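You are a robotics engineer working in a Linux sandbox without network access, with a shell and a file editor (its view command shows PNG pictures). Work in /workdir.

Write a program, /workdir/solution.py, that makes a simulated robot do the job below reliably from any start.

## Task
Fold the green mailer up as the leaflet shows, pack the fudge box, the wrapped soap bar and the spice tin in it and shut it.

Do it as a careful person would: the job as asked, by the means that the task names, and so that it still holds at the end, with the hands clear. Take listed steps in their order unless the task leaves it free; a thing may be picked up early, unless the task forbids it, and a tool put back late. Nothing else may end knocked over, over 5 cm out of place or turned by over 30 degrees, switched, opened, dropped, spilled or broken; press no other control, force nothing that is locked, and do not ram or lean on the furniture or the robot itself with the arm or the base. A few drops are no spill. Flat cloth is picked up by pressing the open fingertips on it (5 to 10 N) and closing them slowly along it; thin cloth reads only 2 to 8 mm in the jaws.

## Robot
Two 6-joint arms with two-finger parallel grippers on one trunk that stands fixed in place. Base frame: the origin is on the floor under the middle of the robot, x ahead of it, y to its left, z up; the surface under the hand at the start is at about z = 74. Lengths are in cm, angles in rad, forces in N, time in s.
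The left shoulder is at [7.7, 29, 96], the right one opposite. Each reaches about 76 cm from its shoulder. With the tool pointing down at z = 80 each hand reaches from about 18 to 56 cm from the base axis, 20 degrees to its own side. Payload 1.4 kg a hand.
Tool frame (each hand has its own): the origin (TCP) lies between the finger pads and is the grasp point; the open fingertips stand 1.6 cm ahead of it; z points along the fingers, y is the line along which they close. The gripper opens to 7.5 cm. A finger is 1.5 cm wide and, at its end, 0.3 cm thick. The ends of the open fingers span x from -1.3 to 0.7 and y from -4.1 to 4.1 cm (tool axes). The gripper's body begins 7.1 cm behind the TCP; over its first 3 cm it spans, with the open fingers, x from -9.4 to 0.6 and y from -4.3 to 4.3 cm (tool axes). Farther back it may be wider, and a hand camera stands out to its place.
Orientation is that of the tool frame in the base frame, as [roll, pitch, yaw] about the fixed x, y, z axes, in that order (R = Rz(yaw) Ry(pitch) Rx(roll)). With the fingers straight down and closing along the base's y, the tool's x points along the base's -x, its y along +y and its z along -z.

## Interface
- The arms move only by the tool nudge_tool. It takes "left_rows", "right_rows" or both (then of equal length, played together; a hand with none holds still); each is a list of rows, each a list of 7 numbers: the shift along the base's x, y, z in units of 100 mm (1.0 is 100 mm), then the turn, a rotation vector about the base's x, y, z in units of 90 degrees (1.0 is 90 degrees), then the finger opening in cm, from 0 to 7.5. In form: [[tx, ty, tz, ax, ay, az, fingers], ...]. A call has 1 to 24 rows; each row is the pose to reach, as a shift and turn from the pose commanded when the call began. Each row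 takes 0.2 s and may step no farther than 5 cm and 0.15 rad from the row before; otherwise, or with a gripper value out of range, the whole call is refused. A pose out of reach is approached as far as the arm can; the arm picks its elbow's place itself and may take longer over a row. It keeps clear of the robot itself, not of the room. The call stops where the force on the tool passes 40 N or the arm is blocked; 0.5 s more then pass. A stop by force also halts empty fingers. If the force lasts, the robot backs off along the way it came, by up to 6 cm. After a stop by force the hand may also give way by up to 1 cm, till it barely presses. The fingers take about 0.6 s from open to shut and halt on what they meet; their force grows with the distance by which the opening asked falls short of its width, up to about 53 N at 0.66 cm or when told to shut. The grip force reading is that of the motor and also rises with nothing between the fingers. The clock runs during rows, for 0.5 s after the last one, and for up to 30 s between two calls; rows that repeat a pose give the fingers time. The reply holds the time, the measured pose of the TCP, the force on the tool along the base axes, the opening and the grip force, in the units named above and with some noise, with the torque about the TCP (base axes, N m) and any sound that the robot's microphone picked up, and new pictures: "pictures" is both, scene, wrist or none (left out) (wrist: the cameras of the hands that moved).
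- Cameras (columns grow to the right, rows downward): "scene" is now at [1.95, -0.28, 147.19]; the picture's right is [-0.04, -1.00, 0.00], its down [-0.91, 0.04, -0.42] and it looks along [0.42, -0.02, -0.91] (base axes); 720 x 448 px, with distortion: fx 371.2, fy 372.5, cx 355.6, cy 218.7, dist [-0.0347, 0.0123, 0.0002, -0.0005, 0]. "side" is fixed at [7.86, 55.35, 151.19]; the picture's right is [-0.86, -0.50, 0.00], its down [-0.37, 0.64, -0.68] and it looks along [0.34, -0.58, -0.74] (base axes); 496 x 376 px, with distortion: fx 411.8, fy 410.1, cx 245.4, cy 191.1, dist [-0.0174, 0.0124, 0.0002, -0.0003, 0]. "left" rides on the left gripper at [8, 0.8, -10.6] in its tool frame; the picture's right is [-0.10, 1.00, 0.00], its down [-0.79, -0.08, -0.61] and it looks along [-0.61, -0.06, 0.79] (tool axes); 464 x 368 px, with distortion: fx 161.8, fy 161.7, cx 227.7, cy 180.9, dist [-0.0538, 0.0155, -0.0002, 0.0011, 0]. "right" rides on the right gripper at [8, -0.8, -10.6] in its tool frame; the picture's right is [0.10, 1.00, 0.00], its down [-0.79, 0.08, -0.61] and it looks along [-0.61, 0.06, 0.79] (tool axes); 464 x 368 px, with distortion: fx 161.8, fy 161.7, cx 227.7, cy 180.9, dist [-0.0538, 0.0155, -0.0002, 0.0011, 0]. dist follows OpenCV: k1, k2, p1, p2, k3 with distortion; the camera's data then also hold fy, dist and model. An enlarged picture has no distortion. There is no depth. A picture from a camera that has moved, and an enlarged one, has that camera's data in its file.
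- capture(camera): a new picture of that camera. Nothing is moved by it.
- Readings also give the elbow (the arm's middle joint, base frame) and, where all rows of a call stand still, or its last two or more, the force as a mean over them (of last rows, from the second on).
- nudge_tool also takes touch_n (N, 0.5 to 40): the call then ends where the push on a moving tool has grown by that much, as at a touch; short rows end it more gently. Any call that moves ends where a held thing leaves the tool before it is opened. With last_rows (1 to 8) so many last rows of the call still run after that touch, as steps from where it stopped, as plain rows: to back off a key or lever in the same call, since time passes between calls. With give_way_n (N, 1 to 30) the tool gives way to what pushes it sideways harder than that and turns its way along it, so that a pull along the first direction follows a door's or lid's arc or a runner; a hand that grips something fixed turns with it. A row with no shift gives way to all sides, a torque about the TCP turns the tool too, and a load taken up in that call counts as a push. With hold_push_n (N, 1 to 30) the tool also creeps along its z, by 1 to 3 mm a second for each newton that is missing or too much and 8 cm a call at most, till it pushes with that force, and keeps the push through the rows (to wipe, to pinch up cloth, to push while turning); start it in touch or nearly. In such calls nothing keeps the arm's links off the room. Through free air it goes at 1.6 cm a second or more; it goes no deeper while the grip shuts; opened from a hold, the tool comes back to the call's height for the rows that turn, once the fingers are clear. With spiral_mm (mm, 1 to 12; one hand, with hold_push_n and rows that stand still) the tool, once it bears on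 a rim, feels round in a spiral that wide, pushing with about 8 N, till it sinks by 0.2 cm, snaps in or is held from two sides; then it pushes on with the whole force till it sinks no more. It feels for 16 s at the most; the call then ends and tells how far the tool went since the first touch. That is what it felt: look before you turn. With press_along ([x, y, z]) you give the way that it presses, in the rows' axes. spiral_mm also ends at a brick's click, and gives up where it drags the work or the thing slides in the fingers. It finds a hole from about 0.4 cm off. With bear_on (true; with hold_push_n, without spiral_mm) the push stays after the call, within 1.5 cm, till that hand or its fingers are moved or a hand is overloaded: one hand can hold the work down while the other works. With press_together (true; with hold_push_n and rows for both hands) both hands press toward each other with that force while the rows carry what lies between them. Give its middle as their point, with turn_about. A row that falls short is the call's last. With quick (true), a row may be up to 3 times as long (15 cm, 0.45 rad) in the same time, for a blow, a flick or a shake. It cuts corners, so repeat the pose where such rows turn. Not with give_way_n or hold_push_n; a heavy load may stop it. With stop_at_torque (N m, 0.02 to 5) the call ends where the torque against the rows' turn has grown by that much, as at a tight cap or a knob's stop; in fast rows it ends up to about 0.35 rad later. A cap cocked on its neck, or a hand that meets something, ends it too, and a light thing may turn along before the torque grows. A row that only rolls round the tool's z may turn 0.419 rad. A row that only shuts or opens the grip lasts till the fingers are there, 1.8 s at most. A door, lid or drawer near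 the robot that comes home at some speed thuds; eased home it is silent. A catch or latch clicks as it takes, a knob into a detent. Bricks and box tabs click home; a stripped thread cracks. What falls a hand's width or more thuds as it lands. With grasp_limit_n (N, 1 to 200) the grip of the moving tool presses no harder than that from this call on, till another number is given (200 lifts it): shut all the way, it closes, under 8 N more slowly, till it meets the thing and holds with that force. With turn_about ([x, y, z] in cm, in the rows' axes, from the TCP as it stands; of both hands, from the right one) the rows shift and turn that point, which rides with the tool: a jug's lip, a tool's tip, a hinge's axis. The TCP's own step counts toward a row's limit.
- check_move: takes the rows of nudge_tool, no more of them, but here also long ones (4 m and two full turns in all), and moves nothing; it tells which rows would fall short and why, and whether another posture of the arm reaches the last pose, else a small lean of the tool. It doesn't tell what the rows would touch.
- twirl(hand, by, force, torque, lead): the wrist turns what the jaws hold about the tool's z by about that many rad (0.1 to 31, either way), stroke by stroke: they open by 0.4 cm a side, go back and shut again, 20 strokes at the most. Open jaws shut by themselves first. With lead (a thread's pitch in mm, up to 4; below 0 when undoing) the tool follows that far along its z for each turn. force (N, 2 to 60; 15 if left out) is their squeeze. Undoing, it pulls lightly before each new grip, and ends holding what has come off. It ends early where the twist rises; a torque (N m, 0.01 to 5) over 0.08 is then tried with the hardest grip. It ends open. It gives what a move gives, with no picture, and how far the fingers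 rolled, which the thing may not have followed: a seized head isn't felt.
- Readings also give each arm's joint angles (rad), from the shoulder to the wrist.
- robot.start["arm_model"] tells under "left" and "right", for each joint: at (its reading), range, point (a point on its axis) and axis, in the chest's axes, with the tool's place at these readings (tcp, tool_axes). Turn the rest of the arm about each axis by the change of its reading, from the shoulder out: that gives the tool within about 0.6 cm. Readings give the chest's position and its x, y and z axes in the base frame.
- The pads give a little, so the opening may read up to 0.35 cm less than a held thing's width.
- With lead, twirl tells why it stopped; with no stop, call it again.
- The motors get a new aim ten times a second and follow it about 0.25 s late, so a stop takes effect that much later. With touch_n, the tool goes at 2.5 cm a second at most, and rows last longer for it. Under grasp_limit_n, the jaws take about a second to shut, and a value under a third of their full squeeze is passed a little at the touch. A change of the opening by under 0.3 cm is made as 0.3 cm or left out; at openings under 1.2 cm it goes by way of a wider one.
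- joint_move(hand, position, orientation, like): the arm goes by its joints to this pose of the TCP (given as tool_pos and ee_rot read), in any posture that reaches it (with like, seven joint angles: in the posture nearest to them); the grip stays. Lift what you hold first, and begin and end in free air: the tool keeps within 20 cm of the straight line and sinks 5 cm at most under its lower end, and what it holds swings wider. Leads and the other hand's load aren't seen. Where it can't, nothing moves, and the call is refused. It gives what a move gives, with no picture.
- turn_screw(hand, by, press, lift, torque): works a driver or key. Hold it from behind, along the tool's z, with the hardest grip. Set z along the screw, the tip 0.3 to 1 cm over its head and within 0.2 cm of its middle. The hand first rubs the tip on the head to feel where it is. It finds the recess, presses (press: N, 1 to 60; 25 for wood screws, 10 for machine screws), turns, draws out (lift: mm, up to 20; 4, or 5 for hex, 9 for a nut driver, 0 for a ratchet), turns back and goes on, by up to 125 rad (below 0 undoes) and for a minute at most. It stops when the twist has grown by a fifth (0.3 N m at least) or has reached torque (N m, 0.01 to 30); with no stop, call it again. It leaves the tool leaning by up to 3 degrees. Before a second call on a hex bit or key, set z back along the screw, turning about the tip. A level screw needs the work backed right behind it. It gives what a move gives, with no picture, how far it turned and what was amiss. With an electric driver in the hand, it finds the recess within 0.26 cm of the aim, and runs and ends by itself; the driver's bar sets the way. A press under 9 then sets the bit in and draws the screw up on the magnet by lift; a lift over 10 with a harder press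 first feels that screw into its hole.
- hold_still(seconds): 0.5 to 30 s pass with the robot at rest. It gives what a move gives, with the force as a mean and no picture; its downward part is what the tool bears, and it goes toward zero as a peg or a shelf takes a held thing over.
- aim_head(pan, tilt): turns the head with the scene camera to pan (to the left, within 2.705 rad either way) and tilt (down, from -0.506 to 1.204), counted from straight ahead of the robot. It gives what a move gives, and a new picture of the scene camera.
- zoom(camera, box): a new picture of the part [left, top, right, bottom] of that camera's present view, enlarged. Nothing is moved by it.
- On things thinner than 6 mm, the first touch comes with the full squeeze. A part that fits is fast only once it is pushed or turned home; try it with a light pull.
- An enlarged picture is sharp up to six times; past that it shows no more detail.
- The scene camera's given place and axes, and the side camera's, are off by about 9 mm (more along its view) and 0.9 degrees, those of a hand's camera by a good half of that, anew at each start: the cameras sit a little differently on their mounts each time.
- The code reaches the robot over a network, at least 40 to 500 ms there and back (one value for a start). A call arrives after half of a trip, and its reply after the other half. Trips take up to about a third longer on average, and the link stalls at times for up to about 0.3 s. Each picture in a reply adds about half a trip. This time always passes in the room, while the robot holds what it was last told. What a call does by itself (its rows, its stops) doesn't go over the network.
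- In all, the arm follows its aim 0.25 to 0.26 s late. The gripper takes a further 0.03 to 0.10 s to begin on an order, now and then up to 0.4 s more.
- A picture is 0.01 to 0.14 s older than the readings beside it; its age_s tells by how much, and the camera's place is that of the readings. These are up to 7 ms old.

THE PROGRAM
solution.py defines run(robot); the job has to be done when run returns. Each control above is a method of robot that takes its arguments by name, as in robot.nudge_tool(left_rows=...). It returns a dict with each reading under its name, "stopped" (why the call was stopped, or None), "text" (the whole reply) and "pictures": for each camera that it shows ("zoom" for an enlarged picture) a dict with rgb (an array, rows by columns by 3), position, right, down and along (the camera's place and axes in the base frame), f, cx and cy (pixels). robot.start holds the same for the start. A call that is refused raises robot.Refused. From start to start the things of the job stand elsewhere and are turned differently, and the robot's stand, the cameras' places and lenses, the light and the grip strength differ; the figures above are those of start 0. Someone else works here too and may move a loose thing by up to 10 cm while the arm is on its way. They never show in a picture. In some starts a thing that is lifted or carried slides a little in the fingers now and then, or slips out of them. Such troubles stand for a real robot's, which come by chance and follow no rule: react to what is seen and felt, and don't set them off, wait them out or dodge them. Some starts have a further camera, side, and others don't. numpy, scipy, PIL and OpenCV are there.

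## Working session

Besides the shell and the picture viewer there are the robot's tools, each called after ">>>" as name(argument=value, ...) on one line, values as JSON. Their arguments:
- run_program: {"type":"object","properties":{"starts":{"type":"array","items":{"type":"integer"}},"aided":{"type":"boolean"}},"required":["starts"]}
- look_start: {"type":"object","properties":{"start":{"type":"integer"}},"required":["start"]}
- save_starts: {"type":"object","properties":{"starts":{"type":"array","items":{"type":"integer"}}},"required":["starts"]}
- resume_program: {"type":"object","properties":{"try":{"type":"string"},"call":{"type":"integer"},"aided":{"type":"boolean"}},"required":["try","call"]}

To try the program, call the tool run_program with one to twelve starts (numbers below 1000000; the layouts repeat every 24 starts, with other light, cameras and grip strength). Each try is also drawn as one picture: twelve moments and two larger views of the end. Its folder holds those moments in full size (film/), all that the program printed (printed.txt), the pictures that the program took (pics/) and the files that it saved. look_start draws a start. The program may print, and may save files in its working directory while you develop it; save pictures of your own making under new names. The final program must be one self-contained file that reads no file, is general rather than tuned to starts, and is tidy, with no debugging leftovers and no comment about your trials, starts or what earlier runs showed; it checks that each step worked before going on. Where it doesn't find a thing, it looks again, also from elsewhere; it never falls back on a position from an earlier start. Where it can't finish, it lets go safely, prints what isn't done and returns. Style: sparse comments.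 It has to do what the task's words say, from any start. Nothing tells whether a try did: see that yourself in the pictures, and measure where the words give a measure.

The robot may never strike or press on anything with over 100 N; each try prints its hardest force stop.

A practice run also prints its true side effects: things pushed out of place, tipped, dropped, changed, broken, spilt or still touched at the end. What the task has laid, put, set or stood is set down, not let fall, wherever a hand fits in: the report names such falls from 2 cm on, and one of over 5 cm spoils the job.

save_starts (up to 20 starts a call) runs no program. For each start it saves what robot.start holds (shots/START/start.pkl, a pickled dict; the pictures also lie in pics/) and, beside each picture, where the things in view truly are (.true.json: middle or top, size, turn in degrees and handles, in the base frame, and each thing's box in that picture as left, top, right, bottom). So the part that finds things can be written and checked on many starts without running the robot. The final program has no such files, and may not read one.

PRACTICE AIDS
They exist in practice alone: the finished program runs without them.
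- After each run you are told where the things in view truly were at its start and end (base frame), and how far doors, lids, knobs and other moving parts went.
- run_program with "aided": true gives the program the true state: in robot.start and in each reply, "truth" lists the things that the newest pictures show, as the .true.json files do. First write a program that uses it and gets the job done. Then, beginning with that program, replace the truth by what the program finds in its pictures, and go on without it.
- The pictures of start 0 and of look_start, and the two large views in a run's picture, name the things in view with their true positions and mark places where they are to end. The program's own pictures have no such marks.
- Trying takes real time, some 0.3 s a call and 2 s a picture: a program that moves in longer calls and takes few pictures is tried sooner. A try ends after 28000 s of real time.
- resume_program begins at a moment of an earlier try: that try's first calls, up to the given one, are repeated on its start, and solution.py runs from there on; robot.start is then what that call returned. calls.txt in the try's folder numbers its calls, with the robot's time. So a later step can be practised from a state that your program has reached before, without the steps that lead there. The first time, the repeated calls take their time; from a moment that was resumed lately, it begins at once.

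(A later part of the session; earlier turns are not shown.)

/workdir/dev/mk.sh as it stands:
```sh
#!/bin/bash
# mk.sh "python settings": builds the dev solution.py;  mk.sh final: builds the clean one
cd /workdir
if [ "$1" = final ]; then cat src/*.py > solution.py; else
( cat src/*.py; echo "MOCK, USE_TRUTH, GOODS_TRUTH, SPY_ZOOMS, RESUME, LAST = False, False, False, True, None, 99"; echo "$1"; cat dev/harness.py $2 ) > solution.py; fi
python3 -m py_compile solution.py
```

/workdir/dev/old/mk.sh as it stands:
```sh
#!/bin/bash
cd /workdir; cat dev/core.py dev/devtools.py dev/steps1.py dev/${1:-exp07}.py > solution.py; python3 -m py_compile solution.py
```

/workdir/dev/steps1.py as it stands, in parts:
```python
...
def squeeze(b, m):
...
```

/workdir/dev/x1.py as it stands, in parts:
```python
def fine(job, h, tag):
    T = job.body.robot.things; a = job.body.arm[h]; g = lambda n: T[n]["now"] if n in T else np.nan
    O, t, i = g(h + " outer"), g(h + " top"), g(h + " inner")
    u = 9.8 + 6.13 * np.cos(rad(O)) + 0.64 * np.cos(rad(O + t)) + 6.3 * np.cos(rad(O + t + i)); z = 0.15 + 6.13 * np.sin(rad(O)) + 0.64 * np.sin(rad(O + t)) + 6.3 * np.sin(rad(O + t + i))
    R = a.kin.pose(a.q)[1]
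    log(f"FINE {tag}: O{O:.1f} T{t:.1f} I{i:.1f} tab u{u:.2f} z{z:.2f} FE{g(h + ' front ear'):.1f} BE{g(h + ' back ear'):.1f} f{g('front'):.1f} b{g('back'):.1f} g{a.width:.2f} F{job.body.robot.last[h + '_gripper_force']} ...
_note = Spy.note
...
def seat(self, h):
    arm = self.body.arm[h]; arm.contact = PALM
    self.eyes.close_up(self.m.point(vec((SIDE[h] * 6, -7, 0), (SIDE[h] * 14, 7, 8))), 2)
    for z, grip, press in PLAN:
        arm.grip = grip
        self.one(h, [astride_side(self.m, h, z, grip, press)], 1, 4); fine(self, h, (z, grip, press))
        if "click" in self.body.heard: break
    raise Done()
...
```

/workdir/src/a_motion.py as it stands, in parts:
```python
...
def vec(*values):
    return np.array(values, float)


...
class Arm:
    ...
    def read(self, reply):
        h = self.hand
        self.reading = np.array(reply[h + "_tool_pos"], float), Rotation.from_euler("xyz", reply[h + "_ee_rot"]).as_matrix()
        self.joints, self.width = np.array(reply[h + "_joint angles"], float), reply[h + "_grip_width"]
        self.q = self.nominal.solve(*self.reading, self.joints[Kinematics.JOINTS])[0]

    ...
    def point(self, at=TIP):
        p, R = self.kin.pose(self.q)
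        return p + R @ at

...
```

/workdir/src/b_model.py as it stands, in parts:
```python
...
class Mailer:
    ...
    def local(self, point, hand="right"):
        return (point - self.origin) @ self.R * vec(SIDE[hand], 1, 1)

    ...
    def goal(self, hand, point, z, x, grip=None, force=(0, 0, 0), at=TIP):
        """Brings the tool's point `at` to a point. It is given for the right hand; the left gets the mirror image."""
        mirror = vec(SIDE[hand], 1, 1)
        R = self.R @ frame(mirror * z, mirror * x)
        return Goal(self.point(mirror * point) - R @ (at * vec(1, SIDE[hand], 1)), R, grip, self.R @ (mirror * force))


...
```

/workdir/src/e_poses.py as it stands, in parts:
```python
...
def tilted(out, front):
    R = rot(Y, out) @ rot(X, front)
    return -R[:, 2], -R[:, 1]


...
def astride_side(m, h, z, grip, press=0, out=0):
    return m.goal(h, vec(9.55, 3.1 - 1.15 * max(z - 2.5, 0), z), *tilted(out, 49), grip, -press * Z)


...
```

>>> resume_program(try="081_start7", call=406, aided=true)

```text
start 7: the program ran to its end; ended at 785 s after 27 calls; force stops 0; side effects: gift box right side is still touched; gift box right inner is still touched; gift box left side is still touched; gift box left inner is still touched; gift box left roll is still touched; picture: runs/082_start7/film.png
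truly, at the start (base frame, cm): green mailer middle [36.7, -3.3, 74.1], turned -53.0 degrees; fudge box middle [35.0, -34.4, 75.0], turned -104.0 degrees; green mailer inside top [37.0, -3.1, 74.3], turned -53.0 degrees; wrapped soap bar middle [49.4, -33.0, 75.0], turned -94.0 degrees; spice tin middle [44.8, 30.7, 75.0], turned -104.0 degrees; green mailer right front ear middle [37.0, -18.1, 74.1], turned to -0.0 degrees (shut 90.0, open 0.0); green mailer front wall middle [29.7, -8.5, 74.1], turned to 0.0 degrees (shut 90.0, open 0.0); green mailer right outer wall middle [44.4, -13.7, 74.1], turned to -0.0 degrees (shut 90.0, open 0.0); green mailer right wall top middle [46.4, -16.4, 74.1], turned to 0.0 degrees (shut 90.0, open 0.0); green mailer left outer wall middle [28.9, 7.0, 74.1], turned to -0.0 degrees (shut 90.0, open 0.0); green mailer left wall top middle [26.9, 9.7, 74.1], turned to 0.0 degrees (shut 90.0, open 0.0); green mailer right inner wall middle [48.4, -19.1, 74.1], turned to 0.0 degrees (shut 90.0, open 0.0); green mailer left front ear middle [22.6, 1.2, 74.1], turned to -0.0 degrees (shut 90.0, open 0.0); green mailer left inner wall middle [24.9, 12.4, 74.1], turned to 0.0 degrees (shut 90.0, open 0.0); green mailer left back ear middle [36.3, 11.4, 74.1], turned to 0.0 degrees (shut 90.0, open 0.0); green mailer back wall middle [43.6, 1.9, 74.1], turned to -0.0 degrees (shut 90.0, open 0.0)
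truly, at the end (base frame, cm): green mailer middle [40.2, 1.5, 74.1], turned -88.0 degrees; fudge box middle [35.0, -34.4, 75.0], turned -104.0 degrees; green mailer inside top [40.6, 1.5, 74.3], turned -88.0 degrees; wrapped soap bar middle [49.4, -33.0, 75.0], turned -94.0 degrees; spice tin middle [44.8, 30.7, 75.0], turned -104.0 degrees; green mailer left outer wall middle [39.9, 11.3, 77.2], turned to 90.4 degrees (shut 90.0, open 0.0); green mailer left inner wall middle [39.9, 10.5, 77.5], turned to 109.6 degrees (shut 90.0, open 0.0); green mailer right inner wall middle [40.6, -7.7, 77.3], turned to 96.8 degrees (shut 90.0, open 0.0); green mailer right outer wall middle [40.6, -8.3, 77.2], turned to 90.4 degrees (shut 90.0, open 0.0); green mailer right back ear middle [43.8, -7.9, 77.1], turned to 89.9 degrees (shut 90.0, open 0.0); green mailer left back ear middle [43.1, 11.0, 77.1], turned to 90.9 degrees (shut 90.0, open 0.0); green mailer right wall top middle [40.6, -8.0, 80.3], turned to 83.7 degrees (shut 90.0, open 0.0); green mailer left wall top middle [39.9, 10.9, 80.4], turned to 68.8 degrees (shut 90.0, open 0.0); green mailer left front ear middle [36.6, 10.8, 77.1], turned to 90.9 degrees (shut 90.0, open 0.0); green mailer right front ear middle [37.4, -8.2, 77.1], turned to 89.9 degrees (shut 90.0, open 0.0); green mailer right lid wing middle [46.8, -9.2, 85.8], turned to -1.0 degrees (shut 90.0, open 0.0)
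truly, parts that move: green mailer right front ear turns from 90 (shut) to 0 (open) degrees: -0 at the start, -0 to 116.4 on the way, 89.9 at the end; green mailer front wall turns from 90 (shut) to 0 (open) degrees: 0 at the start, 0 to 87.8 on the way, 87.8 at the end; green mailer right outer wall turns from 90 (shut) to 0 (open) degrees: -0 at the start, -2.7 to 100 on the way, 90.4 at the end; green mailer right wall top turns from 90 (shut) to 0 (open) degrees: 0 at the start, -2 to 84.5 on the way, 83.7 at the end; green mailer left outer wall turns from 90 (shut) to 0 (open) degrees: -0 at the start, -0.8 to 92 on the way, 90.4 at the end; green mailer left wall top turns from 90 (shut) to 0 (open) degrees: 0 at the start, -2 to 69.7 on the way, 68.8 at the end; green mailer right inner wall turns from 90 (shut) to 0 (open) degrees: 0 at the start, 0 to 130.8 on the way, 96.8 at the end; green mailer left front ear turns from 90 (shut) to 0 (open) degrees: -0 at the start, -0 to 93.7 on the way, 90.9 at the end
until here
steps 13 t 785
```

```bash
cd /workdir; grep FINE $(ls -d runs/* | tail -1)/log.txt
```

```text
FINE (2.2, 1.3, 0): O90.4 T52.1 I122.6 tab u8.71 z0.39 FE90.0 BE90.0 f87.7 b88.3 g1.29 F1.2 palm[ 9.6 -4.4  7.3] tilt47 
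FINE (2.2, 0.9, 0): O90.5 T56.9 I122.5 tab u9.20 z0.32 FE89.9 BE89.9 f87.7 b88.3 g0.83 F54.4 palm[ 9.8 -4.4  7.2] tilt47 
FINE (1.8, 0.9, 5): O90.5 T57.4 I122.0 tab u9.19 z0.32 FE89.9 BE89.9 f87.7 b88.3 g0.83 F54.1 palm[ 9.8 -4.5  7.1] tilt47 
FINE (1.6, 0.9, 10): O90.5 T57.9 I121.5 tab u9.19 z0.32 FE89.9 BE89.9 f87.7 b88.3 g0.83 F54.5 palm[ 9.8 -4.5  7. ] tilt47 
FINE (1.6, 0.9, 15): O90.4 T58.2 I121.2 tab u9.19 z0.31 FE89.9 BE89.9 f87.7 b88.3 g0.83 F54.0 palm[ 9.8 -4.5  7. ] tilt47 
FINE (1.6, 0.9, 20): O90.4 T58.5 I121.0 tab u9.20 z0.31 FE89.9 BE89.9 f87.7 b88.3 g0.83 F55.1 palm[ 9.9 -4.8  6.6] tilt47 
FINE (1.6, 0.9, 25): O90.4 T58.8 I120.8 tab u9.21 z0.31 FE89.9 BE89.9 f87.7 b88.3 g0.83 F55.3 palm[10.1 -4.9  6.4] tilt46 
FINE (1.6, 0.6, 25): O90.4 T60.1 I119.5 tab u9.20 z0.30 FE89.9 BE89.9 f87.7 b88.3 g0.85 F24.7 palm[10.  -4.9  6.4] tilt46 
FINE (1.6, 1.0, 25): O90.4 T69.7 I104.8 tab u8.60 z0.22 FE90.1 BE90.0 f87.7 b88.3 g1.31 F29.7 palm[ 9.8 -4.9  6.3] tilt47 
FINE (1.6, 1.3, 25): O90.4 T69.4 I105.6 tab u8.65 z0.22 FE90.2 BE90.1 f87.7 b88.3 g1.36 F5.2 palm[ 9.9 -4.9  6.3] tilt47 
FINE (1.6, 0.9, 25): O90.4 T68.9 I109.1 tab u8.98 z0.21 FE91.0 BE91.0 f87.7 b88.3 g1.01 F25.1 palm[ 9.9 -4.8  6.4] tilt47 
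FINE (1.6, 0.9, 30): O90.4 T68.8 I109.6 tab u9.03 z0.21 FE90.9 BE90.9 f87.7 b88.3 g0.99 F23.1 palm[10.  -4.9  6.3] tilt47 
```

```bash
cd /workdir; for r in 062 063 064; do echo == $r; grep -A1 "^palm" runs/${r}_start7/log.txt | grep -v "^--" | sed -E 's/F\[[^]]*\] X\[[^]]*\]//g; s/box .* LO=/LO=/; s/ +/ /g; s/ L[FB]E=[-0-9?]*//g; s/ [LR]W=[-0-9?]*//g' | paste - - | cut -c1-210; grep -n "heard" runs/${r}_start7/log.txt | cut -c1-80; done
```

```text
== 062
palm [ 9.7 -4.3 7.2] r [9.7 2.6 1.9] g0.8 34.4	[191] LO=90 LT=80 LI=100 RO=90 RT=57 RI=122 RFE=90 RBE=90
palm [ 9.6 -4.2 7.2] r [9.5 2.7 1.9] g1.2 1.4	[192] LO=90 LT=80 LI=100 RO=90 RT=53 RI=122 RFE=90 RBE=90
palm [ 9.8 -4.2 6.9] r [9.6 2.6 1.5] g1.2 1.1	[193] LO=90 LT=80 LI=100 RO=90 RT=57 RI=120 RFE=90 RBE=90
palm [10. -4.5 6.5] r [10. 2.4 1.1] g1.1 0.1	[194] LO=90 LT=80 LI=100 RO=90 RT=70 RI=107 RFE=90 RBE=90
palm [ 9.9 -4.3 6.6] r [9.9 2.6 1.3] g0.9 30.9	[195] LO=90 LT=80 LI=100 RO=90 RT=71 RI=109 RFE=90 RBE=90
palm [ 9.8 -4.1 6.8] r [9.7 2.8 1.6] g0.9 30.2	[196] LO=90 LT=80 LI=100 RO=90 RT=72 RI=109 RFE=90 RBE=90
palm [ 9.7 -4.1 6.9] r [9.6 2.9 1.6] g1.2 0.8	[197] LO=90 LT=80 LI=100 RO=90 RT=69 RI=109 RFE=90 RBE=90
palm [10. -4.5 6.3] r [10. 2.4 0.9] g1.2 0.0	[198] LO=90 LT=80 LI=101 RO=90 RT=70 RI=108 RFE=90 RBE=90
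== 063
palm [ 9.7 -4.2 7.3] r [9.7 2.6 1.9] g0.8 34.9	[191] LO=90 LT=80? LI=101 RO=90 RT=57 RI=122 RFE=90 RBE=90
palm [ 9.7 -4.2 7.2] r [9.7 2.6 1.9] g0.8 35.2	[192] LO=90 LT=80? LI=101 RO=90 RT=58 RI=122 RFE=90 RBE=90
palm [ 9.7 -4.4 7. ] r [9.7 2.6 1.7] g0.8 35.4	[193] LO=90 LT=80? LI=101 RO=90 RT=59 RI=120 RFE=90 RBE=90
palm [10. -4.6 6.5] r [10. 2.3 1.2] g0.8 35.2	[194] LO=90 LT=80? LI=101 RO=90 RT=60 RI=120 RFE=90 RBE=90
palm [ 9.7 -4.3 7. ] r [9.7 2.7 1.8] g0.8 35.4	[195] LO=90 LT=80? LI=101 RO=90 RT=60 RI=120 RFE=90 RBE=90
palm [ 9.7 -4.3 7. ] r [9.7 2.7 1.8] g0.8 35.7	[196] LO=90 LT=80? LI=101 RO=90 RT=60 RI=120 RFE=90 RBE=90
palm [10. -4.6 6.4] r [10.1 2.3 1.1] g0.8 36.2	[197] LO=90 LT=80? LI=101 RO=90 RT=60 RI=120 RFE=90 RBE=90
palm [10. -4.6 6.4] r [10.1 2.3 1.1] g0.8 35.5	[198] LO=90 LT=80? LI=101 RO=90 RT=60 RI=120 RFE=90 RBE=90
== 064
palm [ 9.6 -4.3 7.2] r [9.5 2.6 1.9] g1.6 1.5	[191] LO=90 LT=80? LI=101 RO=90 RT=44 RI=126 RFE=90 RBE=90
palm [ 9.7 -4.2 7.3] r [9.6 2.7 1.9] g1.3 5.0	[192] LO=90 LT=80? LI=101 RO=90 RT=50 RI=124 RFE=90 RBE=90
palm [ 9.8 -4.2 6.9] r [9.8 2.7 1.5] g0.9 30.6	[193] LO=90 LT=80? LI=101 RO=90 RT=60 RI=120 RFE=90 RBE=90
palm [10. -4.4 6.5] r [10.1 2.5 1.1] g0.8 30.2	[194] LO=90 LT=80? LI=101 RO=90 RT=60 RI=120 RFE=90 RBE=90
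palm [10.1 -4.4 6.4] r [10.2 2.4 0.9] g0.8 31.0	[195] LO=90 LT=80? LI=101 RO=90 RT=60 RI=119 RFE=90 RBE=90
palm [ 9.8 -4.2 6.7] r [9.8 2.7 1.3] g1.3 0.9	[196] LO=90 LT=80? LI=101 RO=90 RT=70 RI=107 RFE=90 RBE=90
palm [ 9.8 -4.2 6.6] r [9.9 2.7 1.3] g0.9 25.0	[197] LO=90 LT=80? LI=101 RO=90 RT=74 RI=106 RFE=90 RBE=90
palm [ 9.6 -4. 6.8] r [9.7 2.9 1.4] g1.3 0.0	[198] LO=90 LT=80? LI=101 RO=90 RT=82 RI=97 RFE=90 RBE=90
15:  >>[198] heard: click, click
```

```bash
cd /workdir; python3 - <<'E'
s=open('dev/x1.py').read()
s=s.replace("for z, grip, press in PLAN:","for z, grip, press, out, u in PLAN:")
s=s.replace("astride_side(self.m, h, z, grip, press)], 1, 4); fine(self, h, (z, grip, press))","self.m.goal(h, vec(u, 3.1, z), *tilted(out, 49), grip, -press * Z)], 1, 4); fine(self, h, (z, grip, press, out, u))")
s=s.replace("tilt{np.degrees(np.arccos(-R[2, 2])):.0f}","tip{job.m.local(a.point(), h)} roll{np.degrees(np.arcsin(R[2, 1])):.0f}")
open('dev/x1.py','w').write(s)
E
dev/mk.sh "USE_TRUTH=GOODS_TRUTH=True; RESUME=('081_start7', 13); PLAN=[(2.2,1.3,0,0,9.55),(2.2,1.3,0,-5,9.7),(2.2,1.3,0,-9,9.85),(2.2,1.3,0,-13,10.0),(1.8,1.3,5,-13,10),(1.6,1.3,10,-13,10),(1.6,1.3,15,-13,10),(1.6,1.3,20,-13,10),(1.6,1.3,25,-13,10),(1.6,1.3,25,-18,10.2)]" dev/x1.py
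```

```text
(no output)
```

>>> resume_program(try="081_start7", call=406, aided=true)

```text
start 7: the program ran to its end; ended at 780 s after 24 calls; force stops 0; side effects: gift box right side is still touched; gift box right inner is still touched; gift box left side is still touched; gift box left inner is still touched; gift box left roll is still touched; picture: runs/083_start7/film.png
truly, at the start (base frame, cm): green mailer middle [36.7, -3.3, 74.1], turned -53.0 degrees; fudge box middle [35.0, -34.4, 75.0], turned -104.0 degrees; green mailer inside top [37.0, -3.1, 74.3], turned -53.0 degrees; wrapped soap bar middle [49.4, -33.0, 75.0], turned -94.0 degrees; spice tin middle [44.8, 30.7, 75.0], turned -104.0 degrees; green mailer right front ear middle [37.0, -18.1, 74.1], turned to -0.0 degrees (shut 90.0, open 0.0); green mailer front wall middle [29.7, -8.5, 74.1], turned to 0.0 degrees (shut 90.0, open 0.0); green mailer right outer wall middle [44.4, -13.7, 74.1], turned to -0.0 degrees (shut 90.0, open 0.0); green mailer right wall top middle [46.4, -16.4, 74.1], turned to 0.0 degrees (shut 90.0, open 0.0); green mailer left outer wall middle [28.9, 7.0, 74.1], turned to -0.0 degrees (shut 90.0, open 0.0); green mailer left wall top middle [26.9, 9.7, 74.1], turned to 0.0 degrees (shut 90.0, open 0.0); green mailer right inner wall middle [48.4, -19.1, 74.1], turned to 0.0 degrees (shut 90.0, open 0.0); green mailer left front ear middle [22.6, 1.2, 74.1], turned to -0.0 degrees (shut 90.0, open 0.0); green mailer left inner wall middle [24.9, 12.4, 74.1], turned to 0.0 degrees (shut 90.0, open 0.0); green mailer left back ear middle [36.3, 11.4, 74.1], turned to 0.0 degrees (shut 90.0, open 0.0); green mailer back wall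 middle [43.6, 1.9, 74.1], turned to -0.0 degrees (shut 90.0, open 0.0)
truly, at the end (base frame, cm): green mailer middle [40.7, 0.7, 74.1], turned -89.0 degrees; fudge box middle [35.0, -34.4, 75.0], turned -104.0 degrees; green mailer inside top [41.1, 0.7, 74.3], turned -89.0 degrees; wrapped soap bar middle [49.4, -33.0, 75.0], turned -94.0 degrees; spice tin middle [44.8, 30.7, 75.0], turned -104.0 degrees; green mailer left outer wall middle [40.5, 10.5, 77.2], turned to 90.4 degrees (shut 90.0, open 0.0); green mailer left inner wall middle [40.5, 9.9, 77.5], turned to 111.7 degrees (shut 90.0, open 0.0); green mailer right inner wall middle [40.8, -8.5, 77.3], turned to 95.9 degrees (shut 90.0, open 0.0); green mailer right outer wall middle [40.8, -9.1, 77.2], turned to 90.4 degrees (shut 90.0, open 0.0); green mailer right back ear middle [44.1, -8.8, 77.1], turned to 89.9 degrees (shut 90.0, open 0.0); green mailer left back ear middle [43.7, 10.2, 77.1], turned to 90.0 degrees (shut 90.0, open 0.0); green mailer right wall top middle [40.8, -8.7, 80.3], turned to 84.6 degrees (shut 90.0, open 0.0); green mailer left wall top middle [40.5, 10.1, 80.4], turned to 68.3 degrees (shut 90.0, open 0.0); green mailer left front ear middle [37.3, 10.1, 77.1], turned to 90.0 degrees (shut 90.0, open 0.0); green mailer right front ear middle [37.6, -8.9, 77.1], turned to 89.9 degrees (shut 90.0, open 0.0); green mailer right lid wing middle [47.0, -10.2, 85.8], turned to -1.0 degrees (shut 90.0, open 0.0)
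truly, parts that move: green mailer right front ear turns from 90 (shut) to 0 (open) degrees: -0 at the start, -0 to 89.9 on the way, 89.9 at the end; green mailer front wall turns from 90 (shut) to 0 (open) degrees: 0 at the start, 0 to 87.8 on the way, 87.8 at the end; green mailer right outer wall turns from 90 (shut) to 0 (open) degrees: -0 at the start, -0 to 90.4 on the way, 90.4 at the end; green mailer right wall top turns from 90 (shut) to 0 (open) degrees: 0 at the start, 0 to 85.1 on the way, 84.6 at the end; green mailer left outer wall turns from 90 (shut) to 0 (open) degrees: -0 at the start, -0 to 90.5 on the way, 90.4 at the end; green mailer left wall top turns from 90 (shut) to 0 (open) degrees: 0 at the start, 0 to 68.3 on the way, 68.3 at the end; green mailer right inner wall turns from 90 (shut) to 0 (open) degrees: 0 at the start, 0 to 95.9 on the way, 95.9 at the end; green mailer left front ear turns from 90 (shut) to 0 (open) degrees: -0 at the start, -0 to 90.4 on the way, 90 at the end
until here
steps 13 t 780
```

```bash
cd /workdir; grep FINE $(ls -d runs/* | tail -1)/log.txt
```

```text
FINE (2.2, 1.3, 0, 0, 9.55): O90.4 T53.5 I122.4 tab u8.83 z0.37 FE90.0 BE90.0 f87.7 b88.1 g1.17 F2.7 palm[ 9.5 -4.5  7.3] tip[9.4 2.4 1.8] roll0 
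FINE (2.2, 1.3, 0, -5, 9.7): O90.4 T56.4 I121.4 tab u9.02 z0.33 FE90.0 BE90.0 f87.7 b88.1 g1.20 F3.5 palm[ 9.2 -4.5  7.2] tip[9.5 2.3 1.8] roll5 
FINE (2.2, 1.3, 0, -9, 9.85): O90.4 T59.5 I120.0 tab u9.19 z0.30 FE90.0 BE90.0 f87.7 b88.2 g1.31 F10.0 palm[ 8.9 -4.4  7.2] tip[9.5 2.4 1.8] roll8 
FINE (2.2, 1.3, 0, -13, 10.0): O90.5 T58.5 I120.9 tab u9.19 z0.31 FE90.0 BE90.0 f87.7 b88.2 g1.20 F54.8 palm[ 8.4 -4.   7.5] tip[9.1 2.8 2.1] roll8 
FINE (1.8, 1.3, 5, -13, 10): O90.5 T59.3 I120.2 tab u9.19 z0.30 FE90.0 BE90.0 f87.7 b88.2 g1.22 F56.1 palm[ 8.3 -4.   7.2] tip[9.  2.9 1.8] roll8 
FINE (1.6, 1.3, 10, -13, 10): O90.5 T59.5 I120.0 tab u9.19 z0.30 FE90.0 BE90.0 f87.7 b88.2 g1.24 F56.4 palm[ 8.2 -4.   7.1] tip[8.9 2.8 1.7] roll8 
FINE (1.6, 1.3, 15, -13, 10): O90.5 T59.4 I120.1 tab u9.19 z0.30 FE90.0 BE90.0 f87.7 b88.2 g1.22 F56.4 palm[ 8.2 -4.   7. ] tip[8.9 2.8 1.6] roll8 
FINE (1.6, 1.3, 20, -13, 10): O90.5 T59.4 I120.2 tab u9.20 z0.30 FE90.0 BE90.0 f87.7 b88.2 g1.22 F56.1 palm[ 8.3 -4.1  6.7] tip[9.  2.6 1.2] roll8 
FINE (1.6, 1.3, 25, -13, 10): O90.5 T59.3 I120.2 tab u9.19 z0.30 FE90.0 BE90.0 f87.7 b88.2 g1.22 F55.7 palm[ 8.4 -4.2  6.6] tip[9.  2.5 1.1] roll8 
FINE (1.6, 1.3, 25, -18, 10.2): O90.4 T68.3 I111.7 tab u9.20 z0.21 FE90.0 BE90.0 f88.3 b88.2 g1.77 F43.3 palm[ 8.  -4.2  6.4] tip[9.2 2.6 1. ] roll14 
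```

```bash
cd /workdir; tail -32 runs/083_start7/log.txt | grep -v FINE | cut -c1-200 | sed 's/  */ /g'; tail -22 runs/083_start7/calls.txt | cut -c1-220
```

```text
 [408] r[8.9 3.5 2.4] d[ 0.6 -0.4 -0.6] g0.8 | box(39.8,1.2,4) LBE=85
LOOK[411] (39.8,1.2,4) front=88 back=88 LO=35? LI=24? LFE=90 LBE=85 LW=-3? RO=90 RT=85 RI=96 RFE=90? RBE=90
 [412] l[21.3 1.6 8.4] d[0.1 0.5 0.2] g4.5 | LO=36 LI=24 LW=-3
 [413] l[19.3 1.5 5.7] d[-0.1 0. 0.1] g4.5 | 
 [414] l[7.8 3. 6. ] d[ 0.7 0.1 -0.4] g4.5 | box(40.2,1.0,2) LO=90 LT=15 LI=81 LBE=90
 [415] l[7.9 2.4 3.6] d[0.2 0.7 0.6] g4.5 | LO=87 LI=121
 [416] l[8.2 2.1 2. ] d[0. 1. 1.1] g3.8 | LT=11 LI=137
 [417] l[8.6 2. 1.8] d[0.3 1.1 0.6] g2.5 | LO=90 LT=26 LI=134
 >>[418] stopped in row 2 (left hand): the held thing left the tool; the commanded pose is now the measured one
 [419] l[9.4 2.3 1.8] d[0. 0.8 0.6] g1.2 | LT=52 LI=123
 [421] l[9.4 2.4 1.8] d[0.1 0.7 0.4] g1.2 | 
 [422] l[9.5 2.3 1.8] d[0.2 0.8 0.4] g1.2 | LT=56
 [423] l[9.5 2.4 1.8] d[0.3 0.7 0.4] g1.3 | LT=60 LI=120
 [424] l[9.1 2.8 2.1] d[0.9 0.3 0.1] g1.2 | box(40.6,0.8,1)
 [425] l[9. 2.9 1.8] d[ 1. 0.2 -0. ] g1.2 | 
 [426] l[8.9 2.8 1.7] d[ 1.1 0.3 -0.1] g1.2 | 
 [427] l[8.9 2.8 1.6] d[ 1.1 0.3 -0. ] g1.2 | box(40.8,0.5,1)
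 [428] l[9. 2.6 1.2] d[1. 0.5 0.4] g1.2 | 
 [429] l[9. 2.5 1.1] d[1. 0.6 0.5] g1.2 | 
 [430] l[9.2 2.6 1. ] d[1. 0.5 0.6] g1.8 | LT=68 LI=112
PRINT until here
PRINT steps 13 t 780
409 741.0 s zoom
410 741.4 s zoom
411 741.9 s zoom
412 746.8 s nudge_tool
413 748.3 s nudge_tool
414 752.3 s nudge_tool
415 754.1 s nudge_tool
416 755.5 s nudge_tool
417 756.8 s nudge_tool
418 758.4 s nudge_tool
419 759.7 s nudge_tool
420 760.0 s zoom
421 762.0 s nudge_tool
422 764.0 s nudge_tool
423 765.8 s nudge_tool
424 767.6 s nudge_tool
425 769.6 s nudge_tool
426 771.6 s nudge_tool
427 773.6 s nudge_tool
428 775.6 s nudge_tool
429 777.6 s nudge_tool
430 779.6 s nudge_tool
```

```bash
cd /workdir
python3 - <<'E'
s=open('dev/x1.py').read()
s=s.replace("for z, grip, press, out, u in PLAN:","for z, grip, press, out, u, limit in PLAN:")
s=s.replace("-press * Z)], 1, 4); fine(self, h, (z, grip, press, out, u))","-press * Z)], 1, 6, grasp_limit_n=limit); fine(self, h, (z, grip, press, out, u, limit))")
open('dev/x1.py','w').write(s)
E
dev/mk.sh "USE_TRUTH=GOODS_TRUTH=True; RESUME=('081_start7', 13); PLAN=[(2.2,2.6,0,-13,10,200),(2.2,0,0,-13,10,6),(2.2,0,0,-13,10,6),(1.8,0,5,-13,10,6),(1.6,0,10,-13,10,6),(1.6,0,15,-13,10,6),(1.6,0,20,-13,10,6),(1.6,0,25,-13,10,6),(1.6,0,25,-13,10,3),(1.6,0,25,-13,10,10)]" dev/x1.py
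```

```text
(no output)
```

>>> resume_program(try="081_start7", call=406, aided=true)

```text
start 7: the program ran to its end; ended at 785 s after 24 calls; force stops 0; side effects: gift box right side is still touched; gift box right inner is still touched; gift box left side is still touched; gift box left inner is still touched; gift box left roll is still touched; picture: runs/084_start7/film.png
truly, at the start (base frame, cm): green mailer middle [36.7, -3.3, 74.1], turned -53.0 degrees; fudge box middle [35.0, -34.4, 75.0], turned -104.0 degrees; green mailer inside top [37.0, -3.1, 74.3], turned -53.0 degrees; wrapped soap bar middle [49.4, -33.0, 75.0], turned -94.0 degrees; spice tin middle [44.8, 30.7, 75.0], turned -104.0 degrees; green mailer right front ear middle [37.0, -18.1, 74.1], turned to -0.0 degrees (shut 90.0, open 0.0); green mailer front wall middle [29.7, -8.5, 74.1], turned to 0.0 degrees (shut 90.0, open 0.0); green mailer right outer wall middle [44.4, -13.7, 74.1], turned to -0.0 degrees (shut 90.0, open 0.0); green mailer right wall top middle [46.4, -16.4, 74.1], turned to 0.0 degrees (shut 90.0, open 0.0); green mailer left outer wall middle [28.9, 7.0, 74.1], turned to -0.0 degrees (shut 90.0, open 0.0); green mailer left wall top middle [26.9, 9.7, 74.1], turned to 0.0 degrees (shut 90.0, open 0.0); green mailer right inner wall middle [48.4, -19.1, 74.1], turned to 0.0 degrees (shut 90.0, open 0.0); green mailer left front ear middle [22.6, 1.2, 74.1], turned to -0.0 degrees (shut 90.0, open 0.0); green mailer left inner wall middle [24.9, 12.4, 74.1], turned to 0.0 degrees (shut 90.0, open 0.0); green mailer left back ear middle [36.3, 11.4, 74.1], turned to 0.0 degrees (shut 90.0, open 0.0); green mailer back wall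 middle [43.6, 1.9, 74.1], turned to -0.0 degrees (shut 90.0, open 0.0)
truly, at the end (base frame, cm): green mailer middle [40.3, 1.3, 74.1], turned -88.0 degrees; fudge box middle [35.0, -34.4, 75.0], turned -104.0 degrees; green mailer inside top [40.7, 1.4, 74.3], turned -88.0 degrees; wrapped soap bar middle [49.4, -33.0, 75.0], turned -94.0 degrees; spice tin middle [44.8, 30.7, 75.0], turned -104.0 degrees; green mailer right inner wall middle [40.6, -7.8, 77.3], turned to 96.7 degrees (shut 90.0, open 0.0); green mailer right outer wall middle [40.7, -8.5, 77.2], turned to 90.4 degrees (shut 90.0, open 0.0); green mailer left outer wall middle [40.0, 11.2, 77.2], turned to 90.4 degrees (shut 90.0, open 0.0); green mailer left inner wall middle [40.0, 10.5, 77.5], turned to 114.6 degrees (shut 90.0, open 0.0); green mailer left back ear middle [43.3, 10.9, 77.1], turned to 90.0 degrees (shut 90.0, open 0.0); green mailer right back ear middle [43.9, -8.0, 77.1], turned to 89.9 degrees (shut 90.0, open 0.0); green mailer right wall top middle [40.6, -8.1, 80.3], turned to 83.7 degrees (shut 90.0, open 0.0); green mailer left wall top middle [40.0, 10.8, 80.4], turned to 65.2 degrees (shut 90.0, open 0.0); green mailer right front ear middle [37.4, -8.2, 77.1], turned to 89.9 degrees (shut 90.0, open 0.0); green mailer left front ear middle [36.8, 10.7, 77.1], turned to 90.0 degrees (shut 90.0, open 0.0); green mailer right lid wing middle [46.8, -9.4, 85.8], turned to -1.0 degrees (shut 90.0, open 0.0)
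truly, parts that move: green mailer right front ear turns from 90 (shut) to 0 (open) degrees: -0 at the start, -0 to 89.9 on the way, 89.9 at the end; green mailer front wall turns from 90 (shut) to 0 (open) degrees: 0 at the start, 0 to 87.8 on the way, 87.8 at the end; green mailer right outer wall turns from 90 (shut) to 0 (open) degrees: -0 at the start, -0 to 90.4 on the way, 90.4 at the end; green mailer right wall top turns from 90 (shut) to 0 (open) degrees: 0 at the start, 0 to 84 on the way, 83.7 at the end; green mailer left outer wall turns from 90 (shut) to 0 (open) degrees: -0 at the start, -0 to 90.5 on the way, 90.4 at the end; green mailer left wall top turns from 90 (shut) to 0 (open) degrees: 0 at the start, 0 to 65.2 on the way, 65.2 at the end; green mailer right inner wall turns from 90 (shut) to 0 (open) degrees: 0 at the start, 0 to 96.7 on the way, 96.7 at the end; green mailer left front ear turns from 90 (shut) to 0 (open) degrees: -0 at the start, -0 to 90.3 on the way, 90 at the end
until here
steps 13 t 785
```

```bash
cd /workdir; grep -E "FINE|>>" $(ls -d runs/* | tail -1)/log.txt | cut -c1-200
```

```text
  >>[418] stopped in row 2 (left hand): the held thing left the tool; the commanded pose is now the measured one
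FINE (2.2, 2.6, 0, -13, 10, 200): O90.4 T44.8 I125.4 tab u8.27 z0.52 FE90.0 BE90.0 f87.7 b88.3 g2.67 F0.2 palm[ 8.4 -3.9  7.4] tip[9.4 3.  2.2] roll12 
FINE (2.2, 0, 0, -13, 10, 6): O90.5 T50.3 I124.5 tab u8.73 z0.41 FE90.0 BE90.1 f87.7 b88.3 g2.07 F7.6 palm[ 8.5 -3.9  7.4] tip[9.5 3.1 2.2] roll13 
FINE (2.2, 0, 0, -13, 10, 6): O90.4 T53.3 I122.6 tab u8.83 z0.37 FE90.0 BE90.0 f87.7 b88.3 g2.00 F4.5 palm[ 8.5 -3.9  7.4] tip[9.6 3.1 2.2] roll13 
FINE (1.8, 0, 5, -13, 10, 6): O90.5 T58.4 I120.9 tab u9.18 z0.31 FE90.0 BE90.0 f87.7 b88.3 g1.79 F6.6 palm[ 8.6 -3.8  7.1] tip[9.8 3.2 2. ] roll13 
FINE (1.6, 0, 10, -13, 10, 6): O90.4 T60.3 I119.2 tab u9.19 z0.29 FE90.0 BE90.0 f87.7 b88.3 g1.82 F7.0 palm[ 8.6 -3.8  6.9] tip[9.8 3.2 1.9] roll13 
FINE (1.6, 0, 15, -13, 10, 6): O90.4 T60.9 I118.7 tab u9.20 z0.29 FE90.0 BE90.0 f88.3 b88.3 g1.82 F7.6 palm[ 8.6 -3.9  6.9] tip[9.8 3.1 1.8] roll13 
FINE (1.6, 0, 20, -13, 10, 6): O90.4 T62.3 I117.4 tab u9.20 z0.27 FE90.0 BE90.0 f88.3 b88.3 g1.82 F7.5 palm[ 8.5 -3.9  6.8] tip[9.8 3.1 1.7] roll13 
FINE (1.6, 0, 25, -13, 10, 6): O90.4 T64.0 I115.8 tab u9.20 z0.26 FE90.0 BE90.0 f88.3 b88.3 g1.82 F7.9 palm[ 8.7 -4.1  6.6] tip[9.9 2.9 1.6] roll14 
FINE (1.6, 0, 25, -13, 10, 3): O90.4 T64.6 I115.2 tab u9.20 z0.25 FE90.0 BE90.0 f88.3 b88.3 g1.84 F6.0 palm[ 8.7 -4.1  6.6] tip[9.9 3.  1.6] roll14 
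FINE (1.6, 0, 25, -13, 10, 10): O90.4 T65.2 I114.7 tab u9.21 z0.24 FE90.0 BE90.0 f88.3 b88.3 g1.84 F6.7 palm[ 8.7 -4.1  6.6] tip[9.9 3.  1.6] roll14 
```

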